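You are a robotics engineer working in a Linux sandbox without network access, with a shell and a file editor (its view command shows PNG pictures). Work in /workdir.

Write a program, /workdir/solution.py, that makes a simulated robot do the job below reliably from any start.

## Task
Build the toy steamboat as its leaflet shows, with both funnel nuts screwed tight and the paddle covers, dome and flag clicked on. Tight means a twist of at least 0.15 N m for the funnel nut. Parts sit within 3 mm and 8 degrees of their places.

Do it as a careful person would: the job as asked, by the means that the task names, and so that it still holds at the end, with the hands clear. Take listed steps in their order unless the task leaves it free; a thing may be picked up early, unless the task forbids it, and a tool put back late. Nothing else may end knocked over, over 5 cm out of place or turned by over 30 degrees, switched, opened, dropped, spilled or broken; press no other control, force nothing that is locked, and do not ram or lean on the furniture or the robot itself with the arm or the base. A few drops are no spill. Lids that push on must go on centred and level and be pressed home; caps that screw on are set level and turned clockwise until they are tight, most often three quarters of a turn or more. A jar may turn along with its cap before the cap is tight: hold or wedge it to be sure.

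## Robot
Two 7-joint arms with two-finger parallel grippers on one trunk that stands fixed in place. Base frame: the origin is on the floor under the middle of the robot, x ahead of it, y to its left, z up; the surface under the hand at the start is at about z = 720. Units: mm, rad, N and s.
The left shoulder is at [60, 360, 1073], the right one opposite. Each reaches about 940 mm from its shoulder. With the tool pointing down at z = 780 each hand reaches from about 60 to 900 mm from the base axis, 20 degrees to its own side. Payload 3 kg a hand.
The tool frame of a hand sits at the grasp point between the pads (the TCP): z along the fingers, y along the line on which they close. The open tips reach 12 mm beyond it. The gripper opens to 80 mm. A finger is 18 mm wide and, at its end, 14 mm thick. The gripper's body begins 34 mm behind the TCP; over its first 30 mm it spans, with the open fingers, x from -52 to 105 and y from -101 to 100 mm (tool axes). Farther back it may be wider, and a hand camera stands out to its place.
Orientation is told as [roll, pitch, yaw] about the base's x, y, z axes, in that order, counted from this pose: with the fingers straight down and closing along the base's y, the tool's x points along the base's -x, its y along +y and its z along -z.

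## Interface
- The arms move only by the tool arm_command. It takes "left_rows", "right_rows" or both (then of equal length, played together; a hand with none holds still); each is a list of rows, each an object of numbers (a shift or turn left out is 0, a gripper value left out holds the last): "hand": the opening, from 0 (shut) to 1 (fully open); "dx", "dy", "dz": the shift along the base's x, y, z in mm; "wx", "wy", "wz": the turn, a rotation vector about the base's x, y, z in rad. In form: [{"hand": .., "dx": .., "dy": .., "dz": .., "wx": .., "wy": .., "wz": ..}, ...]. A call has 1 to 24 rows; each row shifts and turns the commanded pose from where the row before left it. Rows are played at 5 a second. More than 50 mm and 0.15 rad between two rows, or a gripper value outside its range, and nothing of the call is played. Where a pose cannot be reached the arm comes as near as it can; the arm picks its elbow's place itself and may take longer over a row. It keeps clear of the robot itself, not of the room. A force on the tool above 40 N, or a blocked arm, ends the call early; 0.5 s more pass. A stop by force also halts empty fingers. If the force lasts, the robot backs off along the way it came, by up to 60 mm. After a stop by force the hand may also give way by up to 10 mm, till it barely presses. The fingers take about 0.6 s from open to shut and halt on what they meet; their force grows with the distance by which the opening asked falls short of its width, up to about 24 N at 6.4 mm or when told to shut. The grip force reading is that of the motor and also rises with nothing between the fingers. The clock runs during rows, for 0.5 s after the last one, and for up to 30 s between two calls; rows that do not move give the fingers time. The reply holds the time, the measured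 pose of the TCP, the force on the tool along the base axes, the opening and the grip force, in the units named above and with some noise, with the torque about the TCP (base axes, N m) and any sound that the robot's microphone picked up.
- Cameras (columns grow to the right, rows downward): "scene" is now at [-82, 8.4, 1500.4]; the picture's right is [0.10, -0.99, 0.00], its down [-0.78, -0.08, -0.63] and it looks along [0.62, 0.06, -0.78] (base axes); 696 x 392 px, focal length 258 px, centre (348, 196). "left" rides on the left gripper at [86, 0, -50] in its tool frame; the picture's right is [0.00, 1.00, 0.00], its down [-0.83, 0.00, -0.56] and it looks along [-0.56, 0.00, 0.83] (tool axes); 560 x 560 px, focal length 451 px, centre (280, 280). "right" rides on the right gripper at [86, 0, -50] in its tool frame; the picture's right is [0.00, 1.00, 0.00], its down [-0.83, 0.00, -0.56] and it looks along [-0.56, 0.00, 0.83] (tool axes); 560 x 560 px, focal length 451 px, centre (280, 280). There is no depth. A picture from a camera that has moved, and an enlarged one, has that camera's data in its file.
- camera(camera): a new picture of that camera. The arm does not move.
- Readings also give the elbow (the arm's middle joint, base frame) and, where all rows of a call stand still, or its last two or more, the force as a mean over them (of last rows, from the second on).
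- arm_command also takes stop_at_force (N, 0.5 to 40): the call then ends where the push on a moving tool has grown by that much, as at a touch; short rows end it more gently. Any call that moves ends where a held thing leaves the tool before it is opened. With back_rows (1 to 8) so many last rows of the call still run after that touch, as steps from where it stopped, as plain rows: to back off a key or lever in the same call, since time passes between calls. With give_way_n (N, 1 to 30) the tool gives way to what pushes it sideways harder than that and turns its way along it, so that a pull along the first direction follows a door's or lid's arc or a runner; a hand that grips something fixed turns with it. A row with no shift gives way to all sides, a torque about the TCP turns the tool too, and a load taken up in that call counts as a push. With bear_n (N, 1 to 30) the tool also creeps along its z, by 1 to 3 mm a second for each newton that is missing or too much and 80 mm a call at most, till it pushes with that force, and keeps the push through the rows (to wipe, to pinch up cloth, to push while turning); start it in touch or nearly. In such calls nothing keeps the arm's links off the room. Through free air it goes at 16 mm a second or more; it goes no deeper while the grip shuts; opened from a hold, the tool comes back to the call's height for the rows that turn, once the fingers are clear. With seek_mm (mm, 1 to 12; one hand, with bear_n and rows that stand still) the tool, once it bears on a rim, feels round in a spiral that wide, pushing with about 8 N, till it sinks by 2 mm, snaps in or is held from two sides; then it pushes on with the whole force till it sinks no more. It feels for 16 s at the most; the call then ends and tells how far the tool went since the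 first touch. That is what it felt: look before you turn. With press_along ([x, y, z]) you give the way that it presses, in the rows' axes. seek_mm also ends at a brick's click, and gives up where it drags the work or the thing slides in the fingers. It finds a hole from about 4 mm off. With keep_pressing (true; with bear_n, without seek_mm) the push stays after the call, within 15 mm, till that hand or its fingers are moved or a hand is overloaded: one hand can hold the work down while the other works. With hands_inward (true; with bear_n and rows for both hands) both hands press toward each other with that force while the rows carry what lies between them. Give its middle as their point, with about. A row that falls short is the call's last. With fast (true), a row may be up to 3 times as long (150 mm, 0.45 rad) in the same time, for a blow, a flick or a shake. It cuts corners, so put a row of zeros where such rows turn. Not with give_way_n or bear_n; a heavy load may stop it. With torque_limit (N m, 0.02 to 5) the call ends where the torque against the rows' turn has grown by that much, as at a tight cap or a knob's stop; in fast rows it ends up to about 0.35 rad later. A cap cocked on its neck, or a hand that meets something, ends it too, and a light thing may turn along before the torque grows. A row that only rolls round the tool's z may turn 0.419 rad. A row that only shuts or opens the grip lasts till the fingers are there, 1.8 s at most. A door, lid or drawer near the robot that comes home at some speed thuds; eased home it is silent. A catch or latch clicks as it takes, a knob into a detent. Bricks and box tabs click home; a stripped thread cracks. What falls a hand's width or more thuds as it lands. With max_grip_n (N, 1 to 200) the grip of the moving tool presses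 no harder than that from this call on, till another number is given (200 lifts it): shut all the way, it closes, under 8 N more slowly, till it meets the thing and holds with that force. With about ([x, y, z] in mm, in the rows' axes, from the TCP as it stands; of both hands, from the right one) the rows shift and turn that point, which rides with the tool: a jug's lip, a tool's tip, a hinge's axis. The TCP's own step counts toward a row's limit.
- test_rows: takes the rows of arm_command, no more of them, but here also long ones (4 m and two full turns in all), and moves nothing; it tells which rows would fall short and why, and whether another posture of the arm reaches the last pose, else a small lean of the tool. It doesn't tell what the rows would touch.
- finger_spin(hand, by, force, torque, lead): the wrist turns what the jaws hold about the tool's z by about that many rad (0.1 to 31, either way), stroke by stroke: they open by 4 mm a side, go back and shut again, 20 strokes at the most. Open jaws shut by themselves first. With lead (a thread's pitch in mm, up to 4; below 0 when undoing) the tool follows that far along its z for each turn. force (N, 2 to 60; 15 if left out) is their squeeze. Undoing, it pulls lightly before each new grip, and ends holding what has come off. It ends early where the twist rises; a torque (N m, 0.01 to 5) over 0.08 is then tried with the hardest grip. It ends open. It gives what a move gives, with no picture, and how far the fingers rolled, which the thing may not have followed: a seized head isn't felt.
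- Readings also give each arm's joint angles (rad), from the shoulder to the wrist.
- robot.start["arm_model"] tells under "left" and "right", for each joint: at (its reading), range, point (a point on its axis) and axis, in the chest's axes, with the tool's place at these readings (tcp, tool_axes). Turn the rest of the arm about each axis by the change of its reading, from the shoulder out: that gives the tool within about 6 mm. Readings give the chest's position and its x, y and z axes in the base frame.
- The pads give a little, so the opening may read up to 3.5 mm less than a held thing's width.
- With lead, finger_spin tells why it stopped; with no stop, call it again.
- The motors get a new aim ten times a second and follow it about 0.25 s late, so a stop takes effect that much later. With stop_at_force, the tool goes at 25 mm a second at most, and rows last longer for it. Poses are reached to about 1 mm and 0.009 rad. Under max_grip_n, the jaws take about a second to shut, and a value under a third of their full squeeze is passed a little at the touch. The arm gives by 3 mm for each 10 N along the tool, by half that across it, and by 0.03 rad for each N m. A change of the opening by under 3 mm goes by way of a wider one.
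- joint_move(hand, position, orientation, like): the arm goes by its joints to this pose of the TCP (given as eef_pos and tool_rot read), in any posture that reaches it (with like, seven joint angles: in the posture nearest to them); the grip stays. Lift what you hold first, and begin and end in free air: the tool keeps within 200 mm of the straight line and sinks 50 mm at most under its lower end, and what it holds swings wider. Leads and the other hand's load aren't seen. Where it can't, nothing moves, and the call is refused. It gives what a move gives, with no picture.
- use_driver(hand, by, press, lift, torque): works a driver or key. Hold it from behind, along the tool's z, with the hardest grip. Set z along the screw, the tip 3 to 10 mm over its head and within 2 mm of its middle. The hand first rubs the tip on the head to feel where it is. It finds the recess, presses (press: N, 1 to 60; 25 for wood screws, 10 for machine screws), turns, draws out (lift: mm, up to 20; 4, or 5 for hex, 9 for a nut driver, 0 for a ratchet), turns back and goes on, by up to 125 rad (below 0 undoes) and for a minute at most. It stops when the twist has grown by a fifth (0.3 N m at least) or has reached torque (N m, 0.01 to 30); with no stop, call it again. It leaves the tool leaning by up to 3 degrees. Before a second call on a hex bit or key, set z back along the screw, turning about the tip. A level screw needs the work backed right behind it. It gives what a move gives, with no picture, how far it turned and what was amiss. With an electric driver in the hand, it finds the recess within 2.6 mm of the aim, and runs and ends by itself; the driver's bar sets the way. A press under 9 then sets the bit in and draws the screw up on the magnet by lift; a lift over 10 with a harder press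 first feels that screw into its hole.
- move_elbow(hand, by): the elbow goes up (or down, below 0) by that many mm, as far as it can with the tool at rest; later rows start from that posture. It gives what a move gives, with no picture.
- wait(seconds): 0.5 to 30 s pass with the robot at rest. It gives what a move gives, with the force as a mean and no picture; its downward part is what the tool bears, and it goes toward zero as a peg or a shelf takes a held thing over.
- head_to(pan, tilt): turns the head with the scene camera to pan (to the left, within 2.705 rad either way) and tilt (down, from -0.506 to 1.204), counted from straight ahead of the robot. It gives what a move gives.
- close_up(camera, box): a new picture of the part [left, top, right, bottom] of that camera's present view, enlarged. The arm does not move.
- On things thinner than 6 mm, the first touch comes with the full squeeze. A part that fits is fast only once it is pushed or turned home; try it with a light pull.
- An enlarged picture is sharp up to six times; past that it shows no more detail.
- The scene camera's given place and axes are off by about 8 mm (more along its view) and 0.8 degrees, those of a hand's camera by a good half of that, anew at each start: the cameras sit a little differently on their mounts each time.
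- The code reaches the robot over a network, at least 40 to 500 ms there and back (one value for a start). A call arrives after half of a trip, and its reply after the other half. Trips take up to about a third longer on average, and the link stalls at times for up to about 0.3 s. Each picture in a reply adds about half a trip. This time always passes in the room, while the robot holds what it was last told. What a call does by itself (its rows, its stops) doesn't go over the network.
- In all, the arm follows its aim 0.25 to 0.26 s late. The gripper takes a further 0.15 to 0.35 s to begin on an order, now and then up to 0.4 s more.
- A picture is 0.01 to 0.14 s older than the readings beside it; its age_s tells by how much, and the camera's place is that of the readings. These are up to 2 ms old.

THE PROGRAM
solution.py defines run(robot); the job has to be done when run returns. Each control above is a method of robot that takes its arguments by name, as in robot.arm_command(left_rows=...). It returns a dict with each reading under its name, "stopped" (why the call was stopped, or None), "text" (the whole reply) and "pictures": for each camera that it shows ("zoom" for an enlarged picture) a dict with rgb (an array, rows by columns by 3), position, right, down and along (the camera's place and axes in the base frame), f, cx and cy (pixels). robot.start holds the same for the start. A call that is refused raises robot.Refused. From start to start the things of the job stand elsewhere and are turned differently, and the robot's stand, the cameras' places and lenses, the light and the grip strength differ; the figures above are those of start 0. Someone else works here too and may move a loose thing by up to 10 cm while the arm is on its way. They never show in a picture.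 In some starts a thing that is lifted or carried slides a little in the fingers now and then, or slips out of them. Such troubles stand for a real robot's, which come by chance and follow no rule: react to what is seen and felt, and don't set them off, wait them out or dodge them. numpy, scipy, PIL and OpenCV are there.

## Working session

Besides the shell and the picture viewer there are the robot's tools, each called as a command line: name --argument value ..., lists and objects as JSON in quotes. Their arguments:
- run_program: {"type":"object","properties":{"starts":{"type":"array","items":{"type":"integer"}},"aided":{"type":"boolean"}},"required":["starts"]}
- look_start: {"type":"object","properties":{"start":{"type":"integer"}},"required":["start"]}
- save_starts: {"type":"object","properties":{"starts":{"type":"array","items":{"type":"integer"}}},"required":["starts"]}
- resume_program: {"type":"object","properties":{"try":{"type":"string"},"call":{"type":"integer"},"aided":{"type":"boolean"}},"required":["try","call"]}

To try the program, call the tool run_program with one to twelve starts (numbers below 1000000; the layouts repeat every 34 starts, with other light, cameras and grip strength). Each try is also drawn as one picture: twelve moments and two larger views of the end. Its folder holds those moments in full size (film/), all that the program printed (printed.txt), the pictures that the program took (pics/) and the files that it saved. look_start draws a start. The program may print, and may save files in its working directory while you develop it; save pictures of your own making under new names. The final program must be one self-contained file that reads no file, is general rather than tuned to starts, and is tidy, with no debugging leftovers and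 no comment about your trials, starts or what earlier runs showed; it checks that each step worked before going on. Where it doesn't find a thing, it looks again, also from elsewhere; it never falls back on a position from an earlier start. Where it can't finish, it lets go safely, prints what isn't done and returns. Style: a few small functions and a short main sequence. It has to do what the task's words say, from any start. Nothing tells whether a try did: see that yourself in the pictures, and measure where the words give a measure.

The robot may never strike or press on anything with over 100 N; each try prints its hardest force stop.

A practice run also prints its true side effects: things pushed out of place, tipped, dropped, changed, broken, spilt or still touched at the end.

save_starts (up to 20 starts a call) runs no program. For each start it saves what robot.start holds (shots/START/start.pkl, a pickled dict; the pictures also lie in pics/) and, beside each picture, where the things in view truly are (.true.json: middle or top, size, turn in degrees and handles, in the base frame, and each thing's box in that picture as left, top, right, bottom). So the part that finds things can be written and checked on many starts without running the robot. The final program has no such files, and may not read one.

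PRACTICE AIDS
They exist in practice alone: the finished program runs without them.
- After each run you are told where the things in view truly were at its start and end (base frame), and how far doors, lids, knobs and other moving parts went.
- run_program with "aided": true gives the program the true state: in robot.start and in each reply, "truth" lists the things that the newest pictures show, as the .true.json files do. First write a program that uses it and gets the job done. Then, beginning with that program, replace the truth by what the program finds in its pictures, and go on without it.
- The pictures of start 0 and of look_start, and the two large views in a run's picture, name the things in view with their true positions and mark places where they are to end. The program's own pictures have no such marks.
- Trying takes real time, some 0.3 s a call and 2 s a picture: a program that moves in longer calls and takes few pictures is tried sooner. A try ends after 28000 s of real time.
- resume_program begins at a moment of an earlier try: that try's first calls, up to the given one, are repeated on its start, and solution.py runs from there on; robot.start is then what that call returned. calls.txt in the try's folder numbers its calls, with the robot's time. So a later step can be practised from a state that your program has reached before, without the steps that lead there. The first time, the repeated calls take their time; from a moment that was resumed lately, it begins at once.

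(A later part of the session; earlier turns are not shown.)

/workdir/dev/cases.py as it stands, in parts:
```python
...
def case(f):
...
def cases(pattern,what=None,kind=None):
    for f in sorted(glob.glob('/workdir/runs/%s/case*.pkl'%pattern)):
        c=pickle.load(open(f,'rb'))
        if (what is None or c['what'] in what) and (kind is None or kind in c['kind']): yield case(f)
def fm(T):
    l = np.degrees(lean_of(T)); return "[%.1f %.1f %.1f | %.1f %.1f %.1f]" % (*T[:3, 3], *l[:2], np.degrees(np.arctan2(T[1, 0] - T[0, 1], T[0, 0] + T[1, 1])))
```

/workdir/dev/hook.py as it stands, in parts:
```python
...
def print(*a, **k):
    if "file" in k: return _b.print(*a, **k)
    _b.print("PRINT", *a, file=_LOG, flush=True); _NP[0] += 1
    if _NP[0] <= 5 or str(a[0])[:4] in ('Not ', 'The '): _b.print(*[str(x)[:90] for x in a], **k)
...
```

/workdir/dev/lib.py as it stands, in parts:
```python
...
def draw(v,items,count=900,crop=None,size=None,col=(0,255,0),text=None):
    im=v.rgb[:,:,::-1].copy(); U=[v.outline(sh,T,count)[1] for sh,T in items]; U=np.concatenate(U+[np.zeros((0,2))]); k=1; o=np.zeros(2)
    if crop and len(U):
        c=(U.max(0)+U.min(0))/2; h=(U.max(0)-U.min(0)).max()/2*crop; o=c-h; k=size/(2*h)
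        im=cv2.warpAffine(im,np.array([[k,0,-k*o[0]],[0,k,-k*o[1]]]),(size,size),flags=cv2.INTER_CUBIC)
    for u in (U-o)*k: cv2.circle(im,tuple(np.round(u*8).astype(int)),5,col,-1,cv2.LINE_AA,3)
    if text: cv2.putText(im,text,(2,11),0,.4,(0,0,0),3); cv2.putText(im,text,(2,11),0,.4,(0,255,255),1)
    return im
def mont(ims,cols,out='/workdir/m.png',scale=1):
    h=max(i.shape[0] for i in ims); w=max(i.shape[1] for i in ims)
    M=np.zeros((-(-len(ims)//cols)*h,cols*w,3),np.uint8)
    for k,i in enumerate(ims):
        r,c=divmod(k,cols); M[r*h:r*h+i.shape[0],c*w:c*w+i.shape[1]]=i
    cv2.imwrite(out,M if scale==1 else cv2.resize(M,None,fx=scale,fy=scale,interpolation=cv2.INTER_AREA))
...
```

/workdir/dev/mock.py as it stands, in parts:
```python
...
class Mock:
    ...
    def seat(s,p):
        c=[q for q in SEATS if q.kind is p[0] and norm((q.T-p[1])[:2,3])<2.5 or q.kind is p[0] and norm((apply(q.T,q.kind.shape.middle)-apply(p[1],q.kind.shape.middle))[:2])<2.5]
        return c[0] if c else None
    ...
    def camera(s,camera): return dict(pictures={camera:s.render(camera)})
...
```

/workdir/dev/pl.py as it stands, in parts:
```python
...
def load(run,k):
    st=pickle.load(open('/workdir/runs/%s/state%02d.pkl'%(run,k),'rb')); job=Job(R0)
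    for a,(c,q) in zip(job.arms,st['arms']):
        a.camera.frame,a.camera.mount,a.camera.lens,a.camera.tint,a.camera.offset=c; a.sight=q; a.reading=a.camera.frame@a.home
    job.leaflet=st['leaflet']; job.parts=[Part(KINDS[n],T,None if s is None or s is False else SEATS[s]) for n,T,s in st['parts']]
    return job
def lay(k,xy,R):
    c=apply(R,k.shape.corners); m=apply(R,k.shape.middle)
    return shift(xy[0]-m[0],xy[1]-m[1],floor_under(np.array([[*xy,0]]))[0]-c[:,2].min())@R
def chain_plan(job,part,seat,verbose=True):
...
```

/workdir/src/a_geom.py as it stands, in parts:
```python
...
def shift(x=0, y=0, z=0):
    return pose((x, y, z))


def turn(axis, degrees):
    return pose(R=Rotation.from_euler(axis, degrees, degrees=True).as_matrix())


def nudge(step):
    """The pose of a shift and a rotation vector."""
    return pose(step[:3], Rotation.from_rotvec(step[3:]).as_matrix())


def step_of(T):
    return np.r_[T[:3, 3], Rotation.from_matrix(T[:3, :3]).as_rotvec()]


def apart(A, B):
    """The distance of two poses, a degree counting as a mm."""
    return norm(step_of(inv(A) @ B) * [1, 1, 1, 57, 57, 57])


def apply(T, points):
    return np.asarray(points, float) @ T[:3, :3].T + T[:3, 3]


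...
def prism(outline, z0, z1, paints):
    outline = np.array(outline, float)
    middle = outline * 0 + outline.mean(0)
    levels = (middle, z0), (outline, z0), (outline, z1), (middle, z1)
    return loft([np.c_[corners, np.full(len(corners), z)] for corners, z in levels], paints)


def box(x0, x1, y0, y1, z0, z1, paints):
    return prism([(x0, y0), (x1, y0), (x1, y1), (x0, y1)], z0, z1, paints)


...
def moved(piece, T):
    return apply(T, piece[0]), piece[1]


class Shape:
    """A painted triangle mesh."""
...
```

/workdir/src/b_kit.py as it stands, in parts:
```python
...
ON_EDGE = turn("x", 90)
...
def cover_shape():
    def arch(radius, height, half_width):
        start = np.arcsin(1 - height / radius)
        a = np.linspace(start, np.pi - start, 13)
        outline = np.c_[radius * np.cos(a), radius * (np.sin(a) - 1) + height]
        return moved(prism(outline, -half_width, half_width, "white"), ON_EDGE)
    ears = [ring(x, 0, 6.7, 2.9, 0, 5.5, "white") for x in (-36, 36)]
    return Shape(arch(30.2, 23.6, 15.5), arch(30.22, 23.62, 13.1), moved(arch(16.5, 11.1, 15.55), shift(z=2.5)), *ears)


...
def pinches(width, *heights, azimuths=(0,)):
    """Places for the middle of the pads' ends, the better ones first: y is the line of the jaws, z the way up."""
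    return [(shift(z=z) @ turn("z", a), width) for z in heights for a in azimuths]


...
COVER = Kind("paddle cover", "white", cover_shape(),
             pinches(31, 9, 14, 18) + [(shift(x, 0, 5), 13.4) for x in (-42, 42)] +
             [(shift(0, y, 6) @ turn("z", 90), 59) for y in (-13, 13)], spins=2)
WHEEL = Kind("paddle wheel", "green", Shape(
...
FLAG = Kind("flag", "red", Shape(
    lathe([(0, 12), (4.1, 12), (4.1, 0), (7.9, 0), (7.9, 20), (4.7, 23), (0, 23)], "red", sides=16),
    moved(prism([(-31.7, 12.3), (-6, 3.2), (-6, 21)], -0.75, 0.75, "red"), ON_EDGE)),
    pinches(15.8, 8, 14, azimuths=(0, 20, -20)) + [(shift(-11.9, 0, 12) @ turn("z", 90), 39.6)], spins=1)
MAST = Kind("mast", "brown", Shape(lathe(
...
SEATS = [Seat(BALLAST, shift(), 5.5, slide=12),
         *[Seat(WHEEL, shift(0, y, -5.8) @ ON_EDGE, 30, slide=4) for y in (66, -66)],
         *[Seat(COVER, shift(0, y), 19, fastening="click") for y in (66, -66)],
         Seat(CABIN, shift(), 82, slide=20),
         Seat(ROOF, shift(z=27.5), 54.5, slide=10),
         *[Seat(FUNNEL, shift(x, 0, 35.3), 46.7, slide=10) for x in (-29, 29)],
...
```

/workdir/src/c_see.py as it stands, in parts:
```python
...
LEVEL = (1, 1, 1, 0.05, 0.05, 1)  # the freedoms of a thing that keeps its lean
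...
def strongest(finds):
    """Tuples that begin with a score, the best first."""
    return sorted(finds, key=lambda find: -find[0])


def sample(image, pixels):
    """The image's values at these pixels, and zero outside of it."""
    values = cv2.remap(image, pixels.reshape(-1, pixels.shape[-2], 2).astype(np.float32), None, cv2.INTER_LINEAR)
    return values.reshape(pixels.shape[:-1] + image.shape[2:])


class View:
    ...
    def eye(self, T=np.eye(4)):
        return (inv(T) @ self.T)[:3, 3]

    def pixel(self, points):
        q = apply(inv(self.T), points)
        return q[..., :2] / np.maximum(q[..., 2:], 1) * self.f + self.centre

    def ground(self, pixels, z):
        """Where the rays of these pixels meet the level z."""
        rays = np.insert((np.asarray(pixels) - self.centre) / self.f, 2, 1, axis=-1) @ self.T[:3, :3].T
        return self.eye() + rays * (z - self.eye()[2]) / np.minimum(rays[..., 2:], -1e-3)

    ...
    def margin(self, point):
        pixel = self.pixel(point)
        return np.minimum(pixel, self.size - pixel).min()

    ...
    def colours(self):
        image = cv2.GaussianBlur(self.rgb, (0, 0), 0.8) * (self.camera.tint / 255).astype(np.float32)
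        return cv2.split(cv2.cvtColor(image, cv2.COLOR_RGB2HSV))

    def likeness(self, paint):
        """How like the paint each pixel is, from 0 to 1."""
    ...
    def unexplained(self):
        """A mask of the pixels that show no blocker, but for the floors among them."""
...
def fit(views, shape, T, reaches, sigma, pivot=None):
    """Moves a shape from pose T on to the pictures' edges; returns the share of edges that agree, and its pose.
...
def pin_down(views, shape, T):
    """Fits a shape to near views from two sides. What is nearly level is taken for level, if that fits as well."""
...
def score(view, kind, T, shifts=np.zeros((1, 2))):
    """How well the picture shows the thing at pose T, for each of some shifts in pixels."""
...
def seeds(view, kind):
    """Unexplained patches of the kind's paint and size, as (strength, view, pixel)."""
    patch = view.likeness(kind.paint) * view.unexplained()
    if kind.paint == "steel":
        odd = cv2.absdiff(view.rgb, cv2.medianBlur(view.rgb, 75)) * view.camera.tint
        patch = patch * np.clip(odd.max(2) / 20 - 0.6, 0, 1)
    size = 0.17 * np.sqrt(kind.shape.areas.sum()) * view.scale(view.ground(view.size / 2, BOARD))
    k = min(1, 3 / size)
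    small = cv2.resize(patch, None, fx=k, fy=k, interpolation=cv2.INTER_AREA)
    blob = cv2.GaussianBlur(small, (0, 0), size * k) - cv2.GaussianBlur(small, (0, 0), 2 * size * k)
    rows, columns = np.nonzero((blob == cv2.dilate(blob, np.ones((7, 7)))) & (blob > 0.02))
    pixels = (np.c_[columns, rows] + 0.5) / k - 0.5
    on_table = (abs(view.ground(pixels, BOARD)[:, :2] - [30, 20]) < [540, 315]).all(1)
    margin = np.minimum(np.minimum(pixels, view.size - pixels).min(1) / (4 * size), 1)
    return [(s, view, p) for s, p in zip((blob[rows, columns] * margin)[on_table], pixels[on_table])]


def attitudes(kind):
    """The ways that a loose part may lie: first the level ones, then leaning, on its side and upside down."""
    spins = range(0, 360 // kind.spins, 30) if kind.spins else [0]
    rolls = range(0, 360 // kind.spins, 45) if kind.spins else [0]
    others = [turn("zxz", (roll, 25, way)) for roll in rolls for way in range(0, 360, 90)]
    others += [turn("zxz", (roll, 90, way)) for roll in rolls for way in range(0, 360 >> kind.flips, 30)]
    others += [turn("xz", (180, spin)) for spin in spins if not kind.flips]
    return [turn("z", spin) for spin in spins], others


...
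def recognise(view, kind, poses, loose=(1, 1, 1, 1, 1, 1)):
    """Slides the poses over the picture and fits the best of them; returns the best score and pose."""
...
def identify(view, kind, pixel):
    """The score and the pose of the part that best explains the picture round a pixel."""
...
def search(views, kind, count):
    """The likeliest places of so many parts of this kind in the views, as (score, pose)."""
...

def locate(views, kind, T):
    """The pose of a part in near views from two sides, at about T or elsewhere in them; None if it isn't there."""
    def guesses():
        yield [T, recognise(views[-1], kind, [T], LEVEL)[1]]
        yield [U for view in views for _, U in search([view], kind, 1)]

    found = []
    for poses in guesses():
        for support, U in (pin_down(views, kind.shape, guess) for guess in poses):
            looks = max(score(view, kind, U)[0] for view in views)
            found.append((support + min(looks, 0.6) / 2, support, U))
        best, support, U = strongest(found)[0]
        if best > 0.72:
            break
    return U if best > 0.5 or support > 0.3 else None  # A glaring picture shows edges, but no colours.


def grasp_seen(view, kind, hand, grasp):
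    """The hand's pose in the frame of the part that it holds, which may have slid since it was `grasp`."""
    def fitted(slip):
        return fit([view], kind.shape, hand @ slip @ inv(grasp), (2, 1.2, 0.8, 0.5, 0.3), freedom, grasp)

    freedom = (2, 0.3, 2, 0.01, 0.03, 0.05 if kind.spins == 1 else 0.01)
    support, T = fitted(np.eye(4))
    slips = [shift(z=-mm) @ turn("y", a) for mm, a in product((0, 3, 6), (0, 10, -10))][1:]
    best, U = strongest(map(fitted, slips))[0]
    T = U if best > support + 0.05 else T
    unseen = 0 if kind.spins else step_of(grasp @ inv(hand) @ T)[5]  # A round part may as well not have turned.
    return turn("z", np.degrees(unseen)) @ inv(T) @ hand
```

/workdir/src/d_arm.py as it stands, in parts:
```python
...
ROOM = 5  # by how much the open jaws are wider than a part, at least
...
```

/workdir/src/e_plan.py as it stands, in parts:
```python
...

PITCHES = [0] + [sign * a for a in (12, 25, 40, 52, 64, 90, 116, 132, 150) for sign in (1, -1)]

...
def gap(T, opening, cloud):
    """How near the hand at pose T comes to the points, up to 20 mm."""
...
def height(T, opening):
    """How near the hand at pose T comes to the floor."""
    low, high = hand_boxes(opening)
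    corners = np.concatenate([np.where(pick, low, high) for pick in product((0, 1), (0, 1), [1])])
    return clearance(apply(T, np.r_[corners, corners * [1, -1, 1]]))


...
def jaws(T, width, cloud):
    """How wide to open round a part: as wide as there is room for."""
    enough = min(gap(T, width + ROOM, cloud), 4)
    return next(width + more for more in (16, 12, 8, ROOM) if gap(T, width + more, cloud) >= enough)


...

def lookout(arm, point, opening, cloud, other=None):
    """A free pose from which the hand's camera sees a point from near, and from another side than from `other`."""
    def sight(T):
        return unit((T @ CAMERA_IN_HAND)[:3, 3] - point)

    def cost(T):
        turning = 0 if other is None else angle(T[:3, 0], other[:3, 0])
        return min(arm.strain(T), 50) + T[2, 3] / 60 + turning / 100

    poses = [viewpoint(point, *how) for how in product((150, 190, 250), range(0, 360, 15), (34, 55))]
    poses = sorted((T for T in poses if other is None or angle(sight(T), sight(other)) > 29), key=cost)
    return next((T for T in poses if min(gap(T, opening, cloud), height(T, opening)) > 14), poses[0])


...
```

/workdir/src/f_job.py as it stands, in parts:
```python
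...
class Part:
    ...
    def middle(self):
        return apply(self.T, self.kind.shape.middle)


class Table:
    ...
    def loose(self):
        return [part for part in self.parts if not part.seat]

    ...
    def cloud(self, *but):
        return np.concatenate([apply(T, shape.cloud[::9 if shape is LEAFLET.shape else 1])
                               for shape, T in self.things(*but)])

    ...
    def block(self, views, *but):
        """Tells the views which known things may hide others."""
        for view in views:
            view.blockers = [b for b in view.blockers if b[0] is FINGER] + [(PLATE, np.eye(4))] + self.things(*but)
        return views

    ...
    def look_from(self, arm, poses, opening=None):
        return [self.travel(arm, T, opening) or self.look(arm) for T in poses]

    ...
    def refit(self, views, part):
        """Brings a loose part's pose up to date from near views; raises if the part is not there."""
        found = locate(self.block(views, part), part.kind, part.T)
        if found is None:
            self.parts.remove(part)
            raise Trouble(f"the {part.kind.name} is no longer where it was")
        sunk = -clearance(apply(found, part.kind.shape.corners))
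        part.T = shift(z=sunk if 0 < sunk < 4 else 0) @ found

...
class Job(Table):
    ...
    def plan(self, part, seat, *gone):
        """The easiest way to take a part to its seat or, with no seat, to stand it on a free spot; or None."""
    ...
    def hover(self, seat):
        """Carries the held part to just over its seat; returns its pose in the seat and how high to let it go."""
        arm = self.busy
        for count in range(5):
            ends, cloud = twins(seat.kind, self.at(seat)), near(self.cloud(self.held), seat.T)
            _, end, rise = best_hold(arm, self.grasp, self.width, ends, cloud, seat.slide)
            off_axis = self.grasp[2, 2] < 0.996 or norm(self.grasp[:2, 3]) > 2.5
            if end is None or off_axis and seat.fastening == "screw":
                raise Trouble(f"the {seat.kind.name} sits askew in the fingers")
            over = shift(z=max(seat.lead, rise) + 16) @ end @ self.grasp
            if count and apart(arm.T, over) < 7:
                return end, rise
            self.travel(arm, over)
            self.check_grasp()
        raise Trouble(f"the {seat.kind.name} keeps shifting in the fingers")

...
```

```bash
cd /workdir; python - <<'P'
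s=open('src/b_kit.py').read()
s=s.replace('''pinches(31, 9, 14, 18) + [(shift(x, 0, 5), 13.4) for x in (-42, 42)] +
             [(shift(0, y, 6) @ turn("z", 90), 59) for y in (-13, 13)], spins=2)''','''pinches(31, 9, 14, 18) + [(shift(0, y, 6) @ turn("z", 90), 59) for y in (-13, 13)], spins=2)''')
s=s.replace('''    return Shape(arch(30.2, 23.6, 15.5), arch(30.22, 23.62, 13.1), moved(arch(16.5, 11.1, 15.55), shift(z=2.5)), *ears)''',
'''    patches, hollow = moved(arch(16.5, 11.1, 15.55), shift(z=2.5)), box(-27, 27, -13.1, 13.1, -0.02, 1, "steel")
    return Shape(arch(30.2, 23.6, 15.5), arch(30.22, 23.62, 13.1), patches, hollow, *ears)''')
s=s.replace('''    pinches(15.8, 8, 14, azimuths=(0, 20, -20)) + [(shift(-11.9, 0, 12) @ turn("z", 90), 39.6)], spins=1)''',
'''    pinches(15.8, 8, 14, azimuths=(0, 20, -20)) + [(turn("z", a) @ shift(2.3, 0, 11), 15.8) for a in (66, -66)] +
    [(shift(-11.9, 0, 12) @ turn("z", 90), 39.6)], spins=1)''')
open('src/b_kit.py','w').write(s)

s=open('src/c_see.py').read()
old=s[s.index('def locate('):]
new='''def locate(views, kind, T):
    """The pose of a part that the last view and another show, at about T or elsewhere; None if they don't."""
    def guesses():
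        yield [T, recognise(views[-1], kind, [T], LEVEL)[1]]
        yield [U for view in views for _, U in search([view], kind, 1)]

    found = []
    for poses in guesses():
        for _, U in (pin_down(views, kind.shape, guess) for guess in poses):
            *others, last = (fit([view], kind.shape, U, [0.5], [0.1] * 3 + [0.001] * 3)[0] for view in views)
            support, looks = (max(others) + last) / 2, max(score(view, kind, U)[0] for view in views)
            found.append(((support + min(looks, 0.6) / 2) * (min(max(others), last) > 0.15), support, U))
        best, support, U = strongest(found)[0]
        if best > 0.72:
            break
    return U if best > 0.5 or best and support > 0.33 else None  # A glaring picture shows edges, but no colours.


def grasp_seen(view, kind, hand, grasp):
    """The hand's pose in the frame of the part that it holds, which may have slid since it was `grasp`."""
    def fitted(slip, freedom=(2, 0.3, 2, 0.01, 0.03)):
        sigma = *freedom, 0.05 if kind.spins == 1 else 0.01
        return fit([view], kind.shape, hand @ slip @ inv(grasp), (2, 1.2, 0.8, 0.5, 0.3), sigma, grasp)

    support, T = fitted(np.eye(4))
    slips = [shift(z=-mm) @ turn("y", a) for mm, a in product((0, 4, 8, 12, 16), (0, 10, -10))][1:]
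    best, U = strongest(map(fitted, slips))[0]
    T = U if best > support + 0.05 else T
    if apart(hand, T @ grasp) < 4:  # Unless it slid, the pick tells its distance better than its size does.
        _, T = fitted(np.eye(4), (0.25, 0.3, 0.7, 0.005, 0.007))
    unseen = 0 if kind.spins else step_of(grasp @ inv(hand) @ T)[5]  # A round part may as well not have turned.
    return turn("z", np.degrees(unseen)) @ inv(T) @ hand


'''
s=s.replace(old,new); open('src/c_see.py','w').write(s)

s=open('src/e_plan.py').read()
s=s.replace('''    enough = min(gap(T, width + ROOM, cloud), 4)
    return next(width + more for more in (16, 12, 8, ROOM) if gap(T, width + more, cloud) >= enough)''',
'''    room = {more: min(gap(T, width + more, cloud), 4 * height(T, width + more), 4) for more in (16, 12, 8, ROOM)}
    return width + max(room, key=room.get)''')
s=s.replace('''def lookout(arm, point, opening, cloud, other=None):''','''def lookout(arm, point, opening, cloud, other=None, tilts=(34, 55)):''')
s=s.replace('''range(0, 360, 15), (34, 55))]''','''range(0, 360, 15), tilts)]''')
open('src/e_plan.py','w').write(s)

s=open('src/f_job.py').read()
s=s.replace('''        found = locate(self.block(views, part), part.kind, part.T)
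        if found is None:
''','''        arm, found = self.busy, locate(self.block(views, part), part.kind, part.T)
        if found is None:  # It has been moved, or something is in the way of a view.
            views = views + self.look_from(arm, [lookout(arm, part.middle, arm.opening, self.cloud(), tilts=[8])])
            found = locate(self.block(views, part), part.kind, part.T)
        if found is None:
''')
s=s.replace('''ends, cloud, seat.slide)
            off_axis''','''ends, cloud, seat.slide + 2)
            off_axis''')
open('src/f_job.py','w').write(s)
P
cat > /tmp/t7.py <<'P'
exec(open('/workdir/dev/pl.py').read())
job=load('019_start13',15); p=[p for p in job.loose() if p.kind is FLAG][0]
p.T=case('/workdir/runs/019_start13/case047.pkl')['out']; print(p.T)
q=job.plan(p,SEATS[15]) or job.plan(p,None); print(q and (q.width,fm(q.take),fm(q.put),fm(inv(q.start)@q.take)))
print(chain_plan(job,p,SEATS[15]))
for xy in ((200,-130),(-330,-60),(400,-200),(300,130)):
  for roll in (14,166):
    for w in (0,90,180,270):
        job.parts=[q for q in job.parts if q is p or norm(q.middle[:2]-xy)>80]
        p.T=lay(FLAG,xy,turn('zxz',(roll,90,w))); q=job.plan(p,SEATS[15]) or job.plan(p,None); print(xy,roll,w,q and q.width,q and fm(inv(q.start)@q.take),chain_plan(job,p,SEATS[15]),flush=True)
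P
cat > /tmp/t8.py <<'P'
exec(open('/workdir/dev/cases.py').read())
for n in (14,16,17,19):
    c=case('/workdir/runs/019_start19/case%03d.pkl'%n); vs=c['views']
    for v in vs: v.blockers=[b for b in v.blockers if b[0] is not COVER.shape or abs(b[1][0,3])<50]
    print(n,[(round(s,2),fm(T)) for s,T in search(vs,COVER,1)],[(round(s,2),v.ground(p,-25).round()) for s,v,p in strongest(x for v in vs for x in seeds(v,COVER))[:4]])
    for v in vs:
        if v.margin(np.array([-280,-95,-30]))>10: s,T=identify(v,COVER,v.pixel(np.array([-280,-95,-30]))); print('   ',round(s,2),fm(T))
P
export OMP_NUM_THREADS=1; (python /tmp/t7.py > /tmp/o1.txt 2>&1 &  python /tmp/t8.py > /tmp/o2.txt 2>&1; wait); cat /tmp/o1.txt /tmp/o2.txt
```

```text
[[  0.97   0.2   -0.15 255.54]
 [  0.14   0.03   0.99 101.56]
 [  0.2   -0.98   0.   -36.9 ]
 [  0.     0.     0.     1.  ]]
(15.8, '[256.1 112.8 -25.8 | -1.8 12.1 -81.6]', '[288.3 -124.1 -15.5 | -29.0 50.2 30.0]', '[4.4 -10.4 11.0 | 82.2 36.6 -66.0]')
aside r 12>58 t32 | seat r 0>0  0.7s
(200, -130) 14 0 15.8 [4.2 9.4 11.0 | -82.2 36.6 66.0] aside r 10>52 t38 | seat r 0>0  1.6s
(200, -130) 14 90 None None NONE  0.2s
(200, -130) 14 180 15.8 [4.2 9.4 11.0 | -82.2 36.6 66.0] aside r 10>52 t38 | seat r 0>0  1.8s
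(200, -130) 14 270 15.8 [4.2 9.4 11.0 | -82.2 36.6 66.0] aside l 10>52 t38 | seat r 0>0  1.0s
(200, -130) 166 0 15.8 [4.2 -9.4 11.0 | 82.2 36.6 -66.0] aside r 10>52 t38 | seat r 0>0  1.5s
(200, -130) 166 90 15.8 [4.2 -9.4 11.0 | 82.2 36.6 -66.0] aside r 10>52 t38 | seat r 0>0  1.1s
(200, -130) 166 180 15.8 [4.2 -9.4 11.0 | 82.2 36.6 -66.0] aside r 10>52 t38 | seat r 0>0  1.4s
(200, -130) 166 270 None None NONE  0.2s
(-330, -60) 14 0 15.8 [4.2 9.4 11.0 | -82.2 36.6 66.0] aside l 10>58 t32 | seat l 12>12  1.5s
(-330, -60) 14 90 15.8 [4.2 9.4 11.0 | -82.2 36.6 66.0] aside l 10>58 t32 | seat l 12>12  1.4s
(-330, -60) 14 180 15.8 [4.2 9.4 11.0 | -82.2 36.6 66.0] aside l 10>58 t32 | seat l 12>12  1.5s
(-330, -60) 14 270 15.8 [4.2 9.4 11.0 | -82.2 36.6 66.0] aside l 10>58 t32 | seat l 12>12  1.4s
(-330, -60) 166 0 15.8 [4.2 -9.4 11.0 | 82.2 36.6 -66.0] aside l 10>58 t32 | seat l 12>12  1.4s
(-330, -60) 166 90 15.8 [4.2 -9.4 11.0 | 82.2 36.6 -66.0] aside l 10>58 t32 | seat l 12>12  1.4s
(-330, -60) 166 180 15.8 [4.2 -9.4 11.0 | 82.2 36.6 -66.0] aside l 10>58 t32 | seat l 12>12  1.4s
(-330, -60) 166 270 15.8 [4.2 -9.4 11.0 | 82.2 36.6 -66.0] aside l 10>58 t32 | seat l 12>12  1.3s
(400, -200) 14 0 15.8 [4.2 9.4 11.0 | -82.2 36.6 66.0] aside r 10>58 t32 | seat r 0>0  0.6s
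(400, -200) 14 90 15.8 [4.2 9.4 11.0 | -82.2 36.6 66.0] aside r 10>58 t32 | seat r 0>0  0.6s
(400, -200) 14 180 15.8 [4.2 9.4 11.0 | -82.2 36.6 66.0] aside r 10>58 t32 | seat r 0>0  0.6s
(400, -200) 14 270 15.8 [4.2 9.4 11.0 | -82.2 36.6 66.0] aside r 10>58 t32 | seat r 0>0  0.6s
(400, -200) 166 0 15.8 [4.2 -9.4 11.0 | 82.2 36.6 -66.0] aside r 10>58 t32 | seat r 0>0  0.7s
(400, -200) 166 90 15.8 [4.2 -9.4 11.0 | 82.2 36.6 -66.0] aside r 10>58 t32 | seat r 0>0  0.6s
(400, -200) 166 180 15.8 [4.2 -9.4 11.0 | 82.2 36.6 -66.0] aside r 10>58 t32 | seat r 0>0  0.7s
(400, -200) 166 270 15.8 [4.2 -9.4 11.0 | 82.2 36.6 -66.0] aside r 10>58 t32 | seat r 0>0  0.6s
(300, 130) 14 0 15.8 [4.2 9.4 11.0 | -82.2 36.6 66.0] aside r 10>58 t32 | seat r 0>0  0.5s
(300, 130) 14 90 None None NONE  0.2s
(300, 130) 14 180 15.8 [4.2 9.4 11.0 | -82.2 36.6 66.0] aside r 10>58 t32 | seat r 0>0  0.6s
(300, 130) 14 270 15.8 [4.2 9.4 11.0 | -82.2 36.6 66.0] aside r 10>58 t32 | seat r 0>0  0.6s
(300, 130) 166 0 15.8 [4.2 -9.4 11.0 | 82.2 36.6 -66.0] aside r 10>58 t32 | seat r 0>0  0.6s
(300, 130) 166 90 15.8 [4.2 -9.4 11.0 | 82.2 36.6 -66.0] aside r 10>58 t32 | seat r 0>0  0.6s
(300, 130) 166 180 15.8 [4.2 -9.4 11.0 | 82.2 36.6 -66.0] aside r 10>58 t32 | seat r 0>0  0.6s
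(300, 130) 166 270 None None NONE  0.2s
14 [(np.float64(0.3), '[-280.5 -95.8 -20.1 | -97.3 146.9 -166.7]')] [(np.float64(0.09), array([ 69.,   8., -25.])), (np.float64(0.03), array([-288.,  -97.,  -25.])), (np.float64(0.0), array([ 85.,  -8., -25.])), (np.float64(0.0), array([-266.,  -90.,  -25.]))]
    0.31 [-280.6 -95.7 -20.1 | -104.9 141.2 -160.2]
16 [(np.float64(0.5), '[-288.5 -113.7 -1.5 | -85.5 53.3 -112.9]')] [(np.float64(0.11), array([-26., -35., -25.])), (np.float64(0.06), array([-292., -113.,  -25.])), (np.float64(0.06), array([-66., 123., -25.])), (np.float64(0.03), array([-295., -118.,  -25.]))]
    0.27 [-308.5 -146.8 -1.8 | -68.9 43.0 -118.9]
    0.36 [-280.5 -96.2 -20.1 | -167.5 54.7 -90.4]
17 [] [(np.float64(0.09), array([ 69.,   8., -25.])), (np.float64(0.03), array([-288.,  -98.,  -25.])), (np.float64(0.0), array([ 85.,  -8., -25.])), (np.float64(0.0), array([-266.,  -90.,  -25.]))]
    0.32 [-280.6 -95.8 -20.1 | -105.5 140.8 -159.9]
19 [(np.float64(0.47), '[-288.0 -113.4 -1.5 | -86.2 52.8 -111.8]')] [(np.float64(0.11), array([ 202., -114.,  -25.])), (np.float64(0.06), array([-294., -107.,  -25.])), (np.float64(0.06), array([-68., 126., -25.])), (np.float64(0.04), array([-295., -118.,  -25.]))]
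    0.49 [-288.1 -113.4 -1.6 | -87.0 53.4 -112.1]
    0.37 [-280.5 -96.2 -20.2 | -167.0 57.3 -92.0]
```

```bash
cd /workdir; cat > /tmp/t8.py <<'P'
exec(open('/workdir/dev/cases.py').read())
ims=[]
T0=shift(-280.5,-96,-20.1)@nudge(np.r_[0,0,0,np.radians([-167,57,0])])@turn('z',-92)
for n in (14,16,20,26):
    c=case('/workdir/runs/019_start19/case%03d.pkl'%n); vs=c['views']
    for v in vs: v.blockers=[b for b in v.blockers if b[0] is not COVER.shape or abs(b[1][0,3])<50]
    for v in vs:
        if v.margin(T0[:3,3])>10:
            s,T=fit([v],COVER.shape,T0,(3,2,1,.6),(3,3,1,.05,.05,.1))
            P,F=COVER.shape.probes; m=(COVER.shape.paints[F]=='steel')&(COVER.shape.normals[F][:,2]<-.9); px=v.pixel(apply(T,P[m]))
            h,sat,val=[sample(x,px) for x in v.colours]
            m2=(COVER.shape.paints[F]=='white')&(COVER.shape.normals[F][:,2]<-.9)
            print(n,'%.2f %.2f'%(s,score(v,COVER,T)[0]),fm(T),'sat',np.percentile(sat,[10,50,90]),'val',np.percentile(val,[10,50,90]),m.sum(),m2.sum(),'white',sample(v.likeness('white'),v.pixel(apply(T,P[m2]))).mean())
            ims.append(draw(v,[(COVER.shape,T)],count=150,crop=1.5,size=260))
mont(ims,4)
P
OMP_NUM_THREADS=1 python /tmp/t8.py
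```

```text
14 0.63 0.39 [-280.5 -95.7 -20.3 | -92.7 150.3 -170.8] sat [0.1  0.18 0.2 ] val [0.41 0.47 0.57] 12 38 white 0.21744771
16 0.60 0.49 [-279.8 -96.1 -20.6 | -174.7 -24.4 -38.4] sat [0.07 0.13 0.19] val [0.5  0.55 0.64] 12 38 white 0.31324643
16 0.66 0.43 [-280.2 -96.3 -21.0 | -173.4 32.2 -75.2] sat [0.09 0.13 0.22] val [0.35 0.46 0.58] 12 38 white 0.23683405
20 0.63 0.46 [-280.1 -95.4 -21.5 | -136.3 112.5 -133.1] sat [0.11 0.17 0.2 ] val [0.41 0.51 0.57] 12 38 white 0.22663613
20 0.60 0.23 [-280.4 -96.1 -21.0 | -174.3 20.4 -67.2] sat [0.16 0.21 0.29] val [0.31 0.37 0.46] 12 38 white 0.07863867
26 0.62 0.42 [-280.2 -95.3 -21.6 | -115.5 133.4 -152.3] sat [0.1  0.18 0.2 ] val [0.38 0.46 0.55] 12 38 white 0.22139227
26 0.56 0.22 [-280.8 -96.1 -21.0 | -152.0 89.1 -114.7] sat [0.14 0.23 0.29] val [0.28 0.34 0.46] 12 38 white 0.09872444
```

View /workdir/m.png

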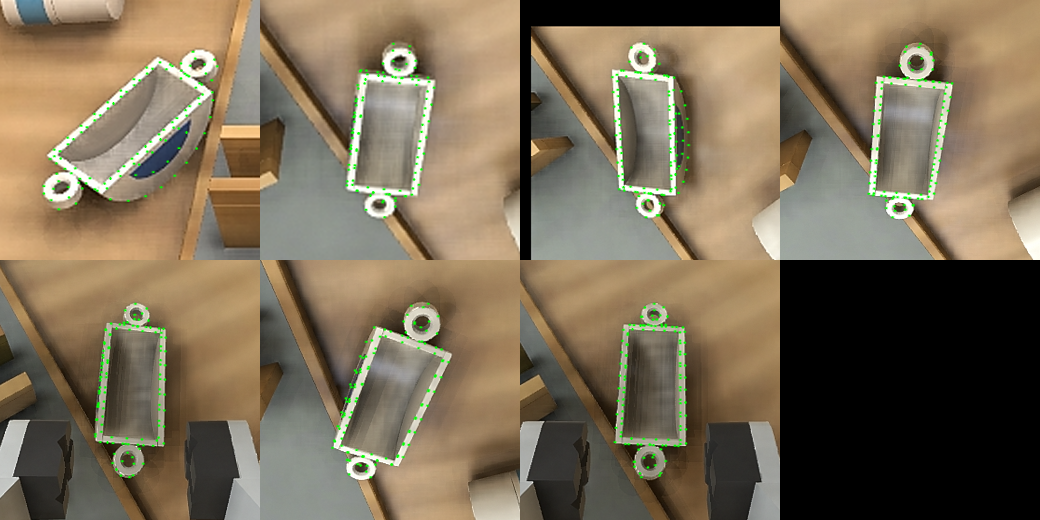

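```bash
cd /workdir; python - <<'P'
s=open('src/b_kit.py').read()
s=s.replace('''        return moved(prism(outline, -half_width, half_width, "white"), ON_EDGE)
''','''        faces, paints = moved(prism(outline, -half_width, half_width, "white"), ON_EDGE)
        return faces, np.where(faces[:, :, 2].max(1) < 0.1, "steel", paints)  # The hollow looks grey.

''')
s=s.replace("shift(2.3, 0, 11)","shift(3.5, 0, 11)")
open('src/b_kit.py','w').write(s)
s=open('src/c_see.py').read()
s=s.replace('''    others += [turn("zxz", (roll, 90, way)) for roll in rolls for way in range(0, 360 >> kind.flips, 30)]
''','''    sides = [turn("zx", (roll, 90)) for roll in rolls]
    sides = [side for side in sides if np.ptp(apply(side, kind.shape.corners)[:, 2]) < 54]
    others += [turn("z", way) @ side for side in sides for way in range(0, 360 >> kind.flips, 30)]
''')
s=s.replace('''    patch = view.likeness(kind.paint) * view.unexplained()
    if kind.paint == "steel":
        odd = cv2.absdiff(view.rgb, cv2.medianBlur(view.rgb, 75)) * view.camera.tint
        patch = patch * np.clip(odd.max(2) / 20 - 0.6, 0, 1)
''','''    patch = view.likeness(kind.paint) * (kind.paint != "steel")
    if "steel" in kind.shape.paints and kind.paint != "green":
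        odd = cv2.absdiff(view.rgb, cv2.medianBlur(view.rgb, 75)) * view.camera.tint
        patch = np.maximum(patch, view.likeness("steel") * np.clip(odd.max(2) / 20 - 0.6, 0, 1))
    patch = patch * view.unexplained()
''')
open('src/c_see.py','w').write(s)
s=open('src/e_plan.py').read()
s=s.replace("52, 64, 90,","52, 64, 77, 90,")
open('src/e_plan.py','w').write(s)
P
cat > /tmp/t8.py <<'P'
exec(open('/workdir/dev/cases.py').read())
for n in (14,15,16,17,19):
    c=case('/workdir/runs/019_start19/case%03d.pkl'%n); vs=c['views']
    for v in vs: v.blockers=[b for b in v.blockers if b[0] is not COVER.shape or abs(b[1][0,3])<50]
    print(n,[(round(s,2),fm(T)) for s,T in search(vs,COVER,1)],[(round(float(s),2),v.ground(p,-25)[:2].round().tolist()) for s,v,p in strongest(x for v in vs for x in seeds(v,COVER))[:4]])
P
export OMP_NUM_THREADS=1; (python /tmp/t7.py > /tmp/o1.txt 2>&1 &  python /tmp/t8.py > /tmp/o2.txt 2>&1; wait); cut -c1-110 /tmp/o1.txt | awk 'NR<8 || NR%2'; cat /tmp/o2.txt
```

```text
[[  0.97   0.2   -0.15 255.54]
 [  0.14   0.03   0.99 101.56]
 [  0.2   -0.98   0.   -36.9 ]
 [  0.     0.     0.     1.  ]]
(15.8, '[256.4 112.8 -25.7 | -1.8 12.1 -81.6]', '[288.4 -123.8 -15.4 | -29.0 50.2 30.0]', '[4.7 -10.5 11.0 | 8
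aside r 12>58 t32 | seat r 0>0  0.7s
(200, -130) 14 0 15.8 [4.6 10.3 12.8 | -70.3 31.3 66.0] aside r 16>52 t25 | seat r 0>0  2.7s
(200, -130) 14 180 15.8 [4.6 10.3 12.8 | -70.3 31.3 -114.0] aside r 16>34 t43 | seat r 0>0  2.2s
(200, -130) 166 0 15.8 [4.7 -10.5 11.0 | 82.2 36.6 -66.0] aside r 10>52 t38 | seat r 0>0  1.4s
(200, -130) 166 180 15.8 [4.7 -10.5 11.0 | 82.2 36.6 -66.0] aside r 10>52 t38 | seat r 0>0  1.4s
(-330, -60) 14 0 15.8 [4.6 10.3 12.8 | -70.3 31.3 66.0] aside l 16>58 t19 | seat l 12>12  2.0s
(-330, -60) 14 180 15.8 [4.6 10.3 12.8 | -70.3 31.3 66.0] aside l 16>58 t19 | seat l 12>12  1.7s
(-330, -60) 166 0 15.8 [4.7 -10.5 11.0 | 82.2 36.6 -66.0] aside l 10>58 t32 | seat l 12>12  1.4s
(-330, -60) 166 180 15.8 [4.7 -10.5 11.0 | 82.2 36.6 -66.0] aside l 10>58 t32 | seat l 12>12  1.4s
(400, -200) 14 0 15.8 [4.6 10.3 12.8 | -70.3 31.3 66.0] aside r 16>58 t19 | seat r 0>0  1.1s
(400, -200) 14 180 15.8 [4.6 10.3 12.8 | -70.3 31.3 66.0] aside r 16>58 t19 | seat r 0>0  1.1s
(400, -200) 166 0 15.8 [4.7 -10.5 11.0 | 82.2 36.6 -66.0] aside r 10>58 t32 | seat r 0>0  0.6s
(400, -200) 166 180 15.8 [4.7 -10.5 11.0 | 82.2 36.6 -66.0] aside r 10>58 t32 | seat r 0>0  0.6s
(300, 130) 14 0 15.8 [4.6 10.3 12.8 | -70.3 31.3 66.0] aside r 16>58 t19 | seat r 0>0  1.1s
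(300, 130) 14 180 15.8 [4.7 10.5 11.0 | -82.2 36.6 66.0] aside r 10>58 t32 | seat r 0>0  0.6s
(300, 130) 166 0 15.8 [4.7 -10.5 11.0 | 82.2 36.6 -66.0] aside r 10>58 t32 | seat r 0>0  0.6s
(300, 130) 166 180 15.8 [4.7 -10.5 11.0 | 82.2 36.6 -66.0] aside r 10>58 t32 | seat r 0>0  0.7s
14 [(np.float64(0.68), '[-280.5 -95.8 -20.1 | -97.3 146.9 -166.7]')] [(0.13, [-288.0, -97.0]), (0.08, [63.0, 29.0]), (0.07, [157.0, 62.0]), (0.05, [-200.0, -238.0])]
15 [(np.float64(0.69), '[-280.5 -95.8 -20.1 | -101.4 143.7 -163.1]')] [(0.13, [-288.0, -98.0]), (0.08, [63.0, 29.0]), (0.07, [157.0, 62.0]), (0.05, [-200.0, -238.0])]
16 [(np.float64(0.76), '[-279.9 -96.5 -20.0 | -169.7 42.7 -82.2]')] [(0.16, [84.0, 68.0]), (0.14, [-287.0, -105.0]), (0.14, [-290.0, -102.0]), (0.13, [-73.0, 65.0])]
17 [(np.float64(0.71), '[-280.6 -95.8 -20.1 | -105.3 140.9 -160.0]')] [(0.13, [-288.0, -98.0]), (0.08, [63.0, 29.0]), (0.07, [157.0, 62.0]), (0.05, [298.0, 62.0])]
19 [(np.float64(0.68), '[-280.5 -96.1 -20.2 | -178.4 -3.7 -51.4]')] [(0.16, [-290.0, -101.0]), (0.14, [93.0, 66.0]), (0.13, [-287.0, -111.0]), (0.13, [-75.0, 67.0])]
```

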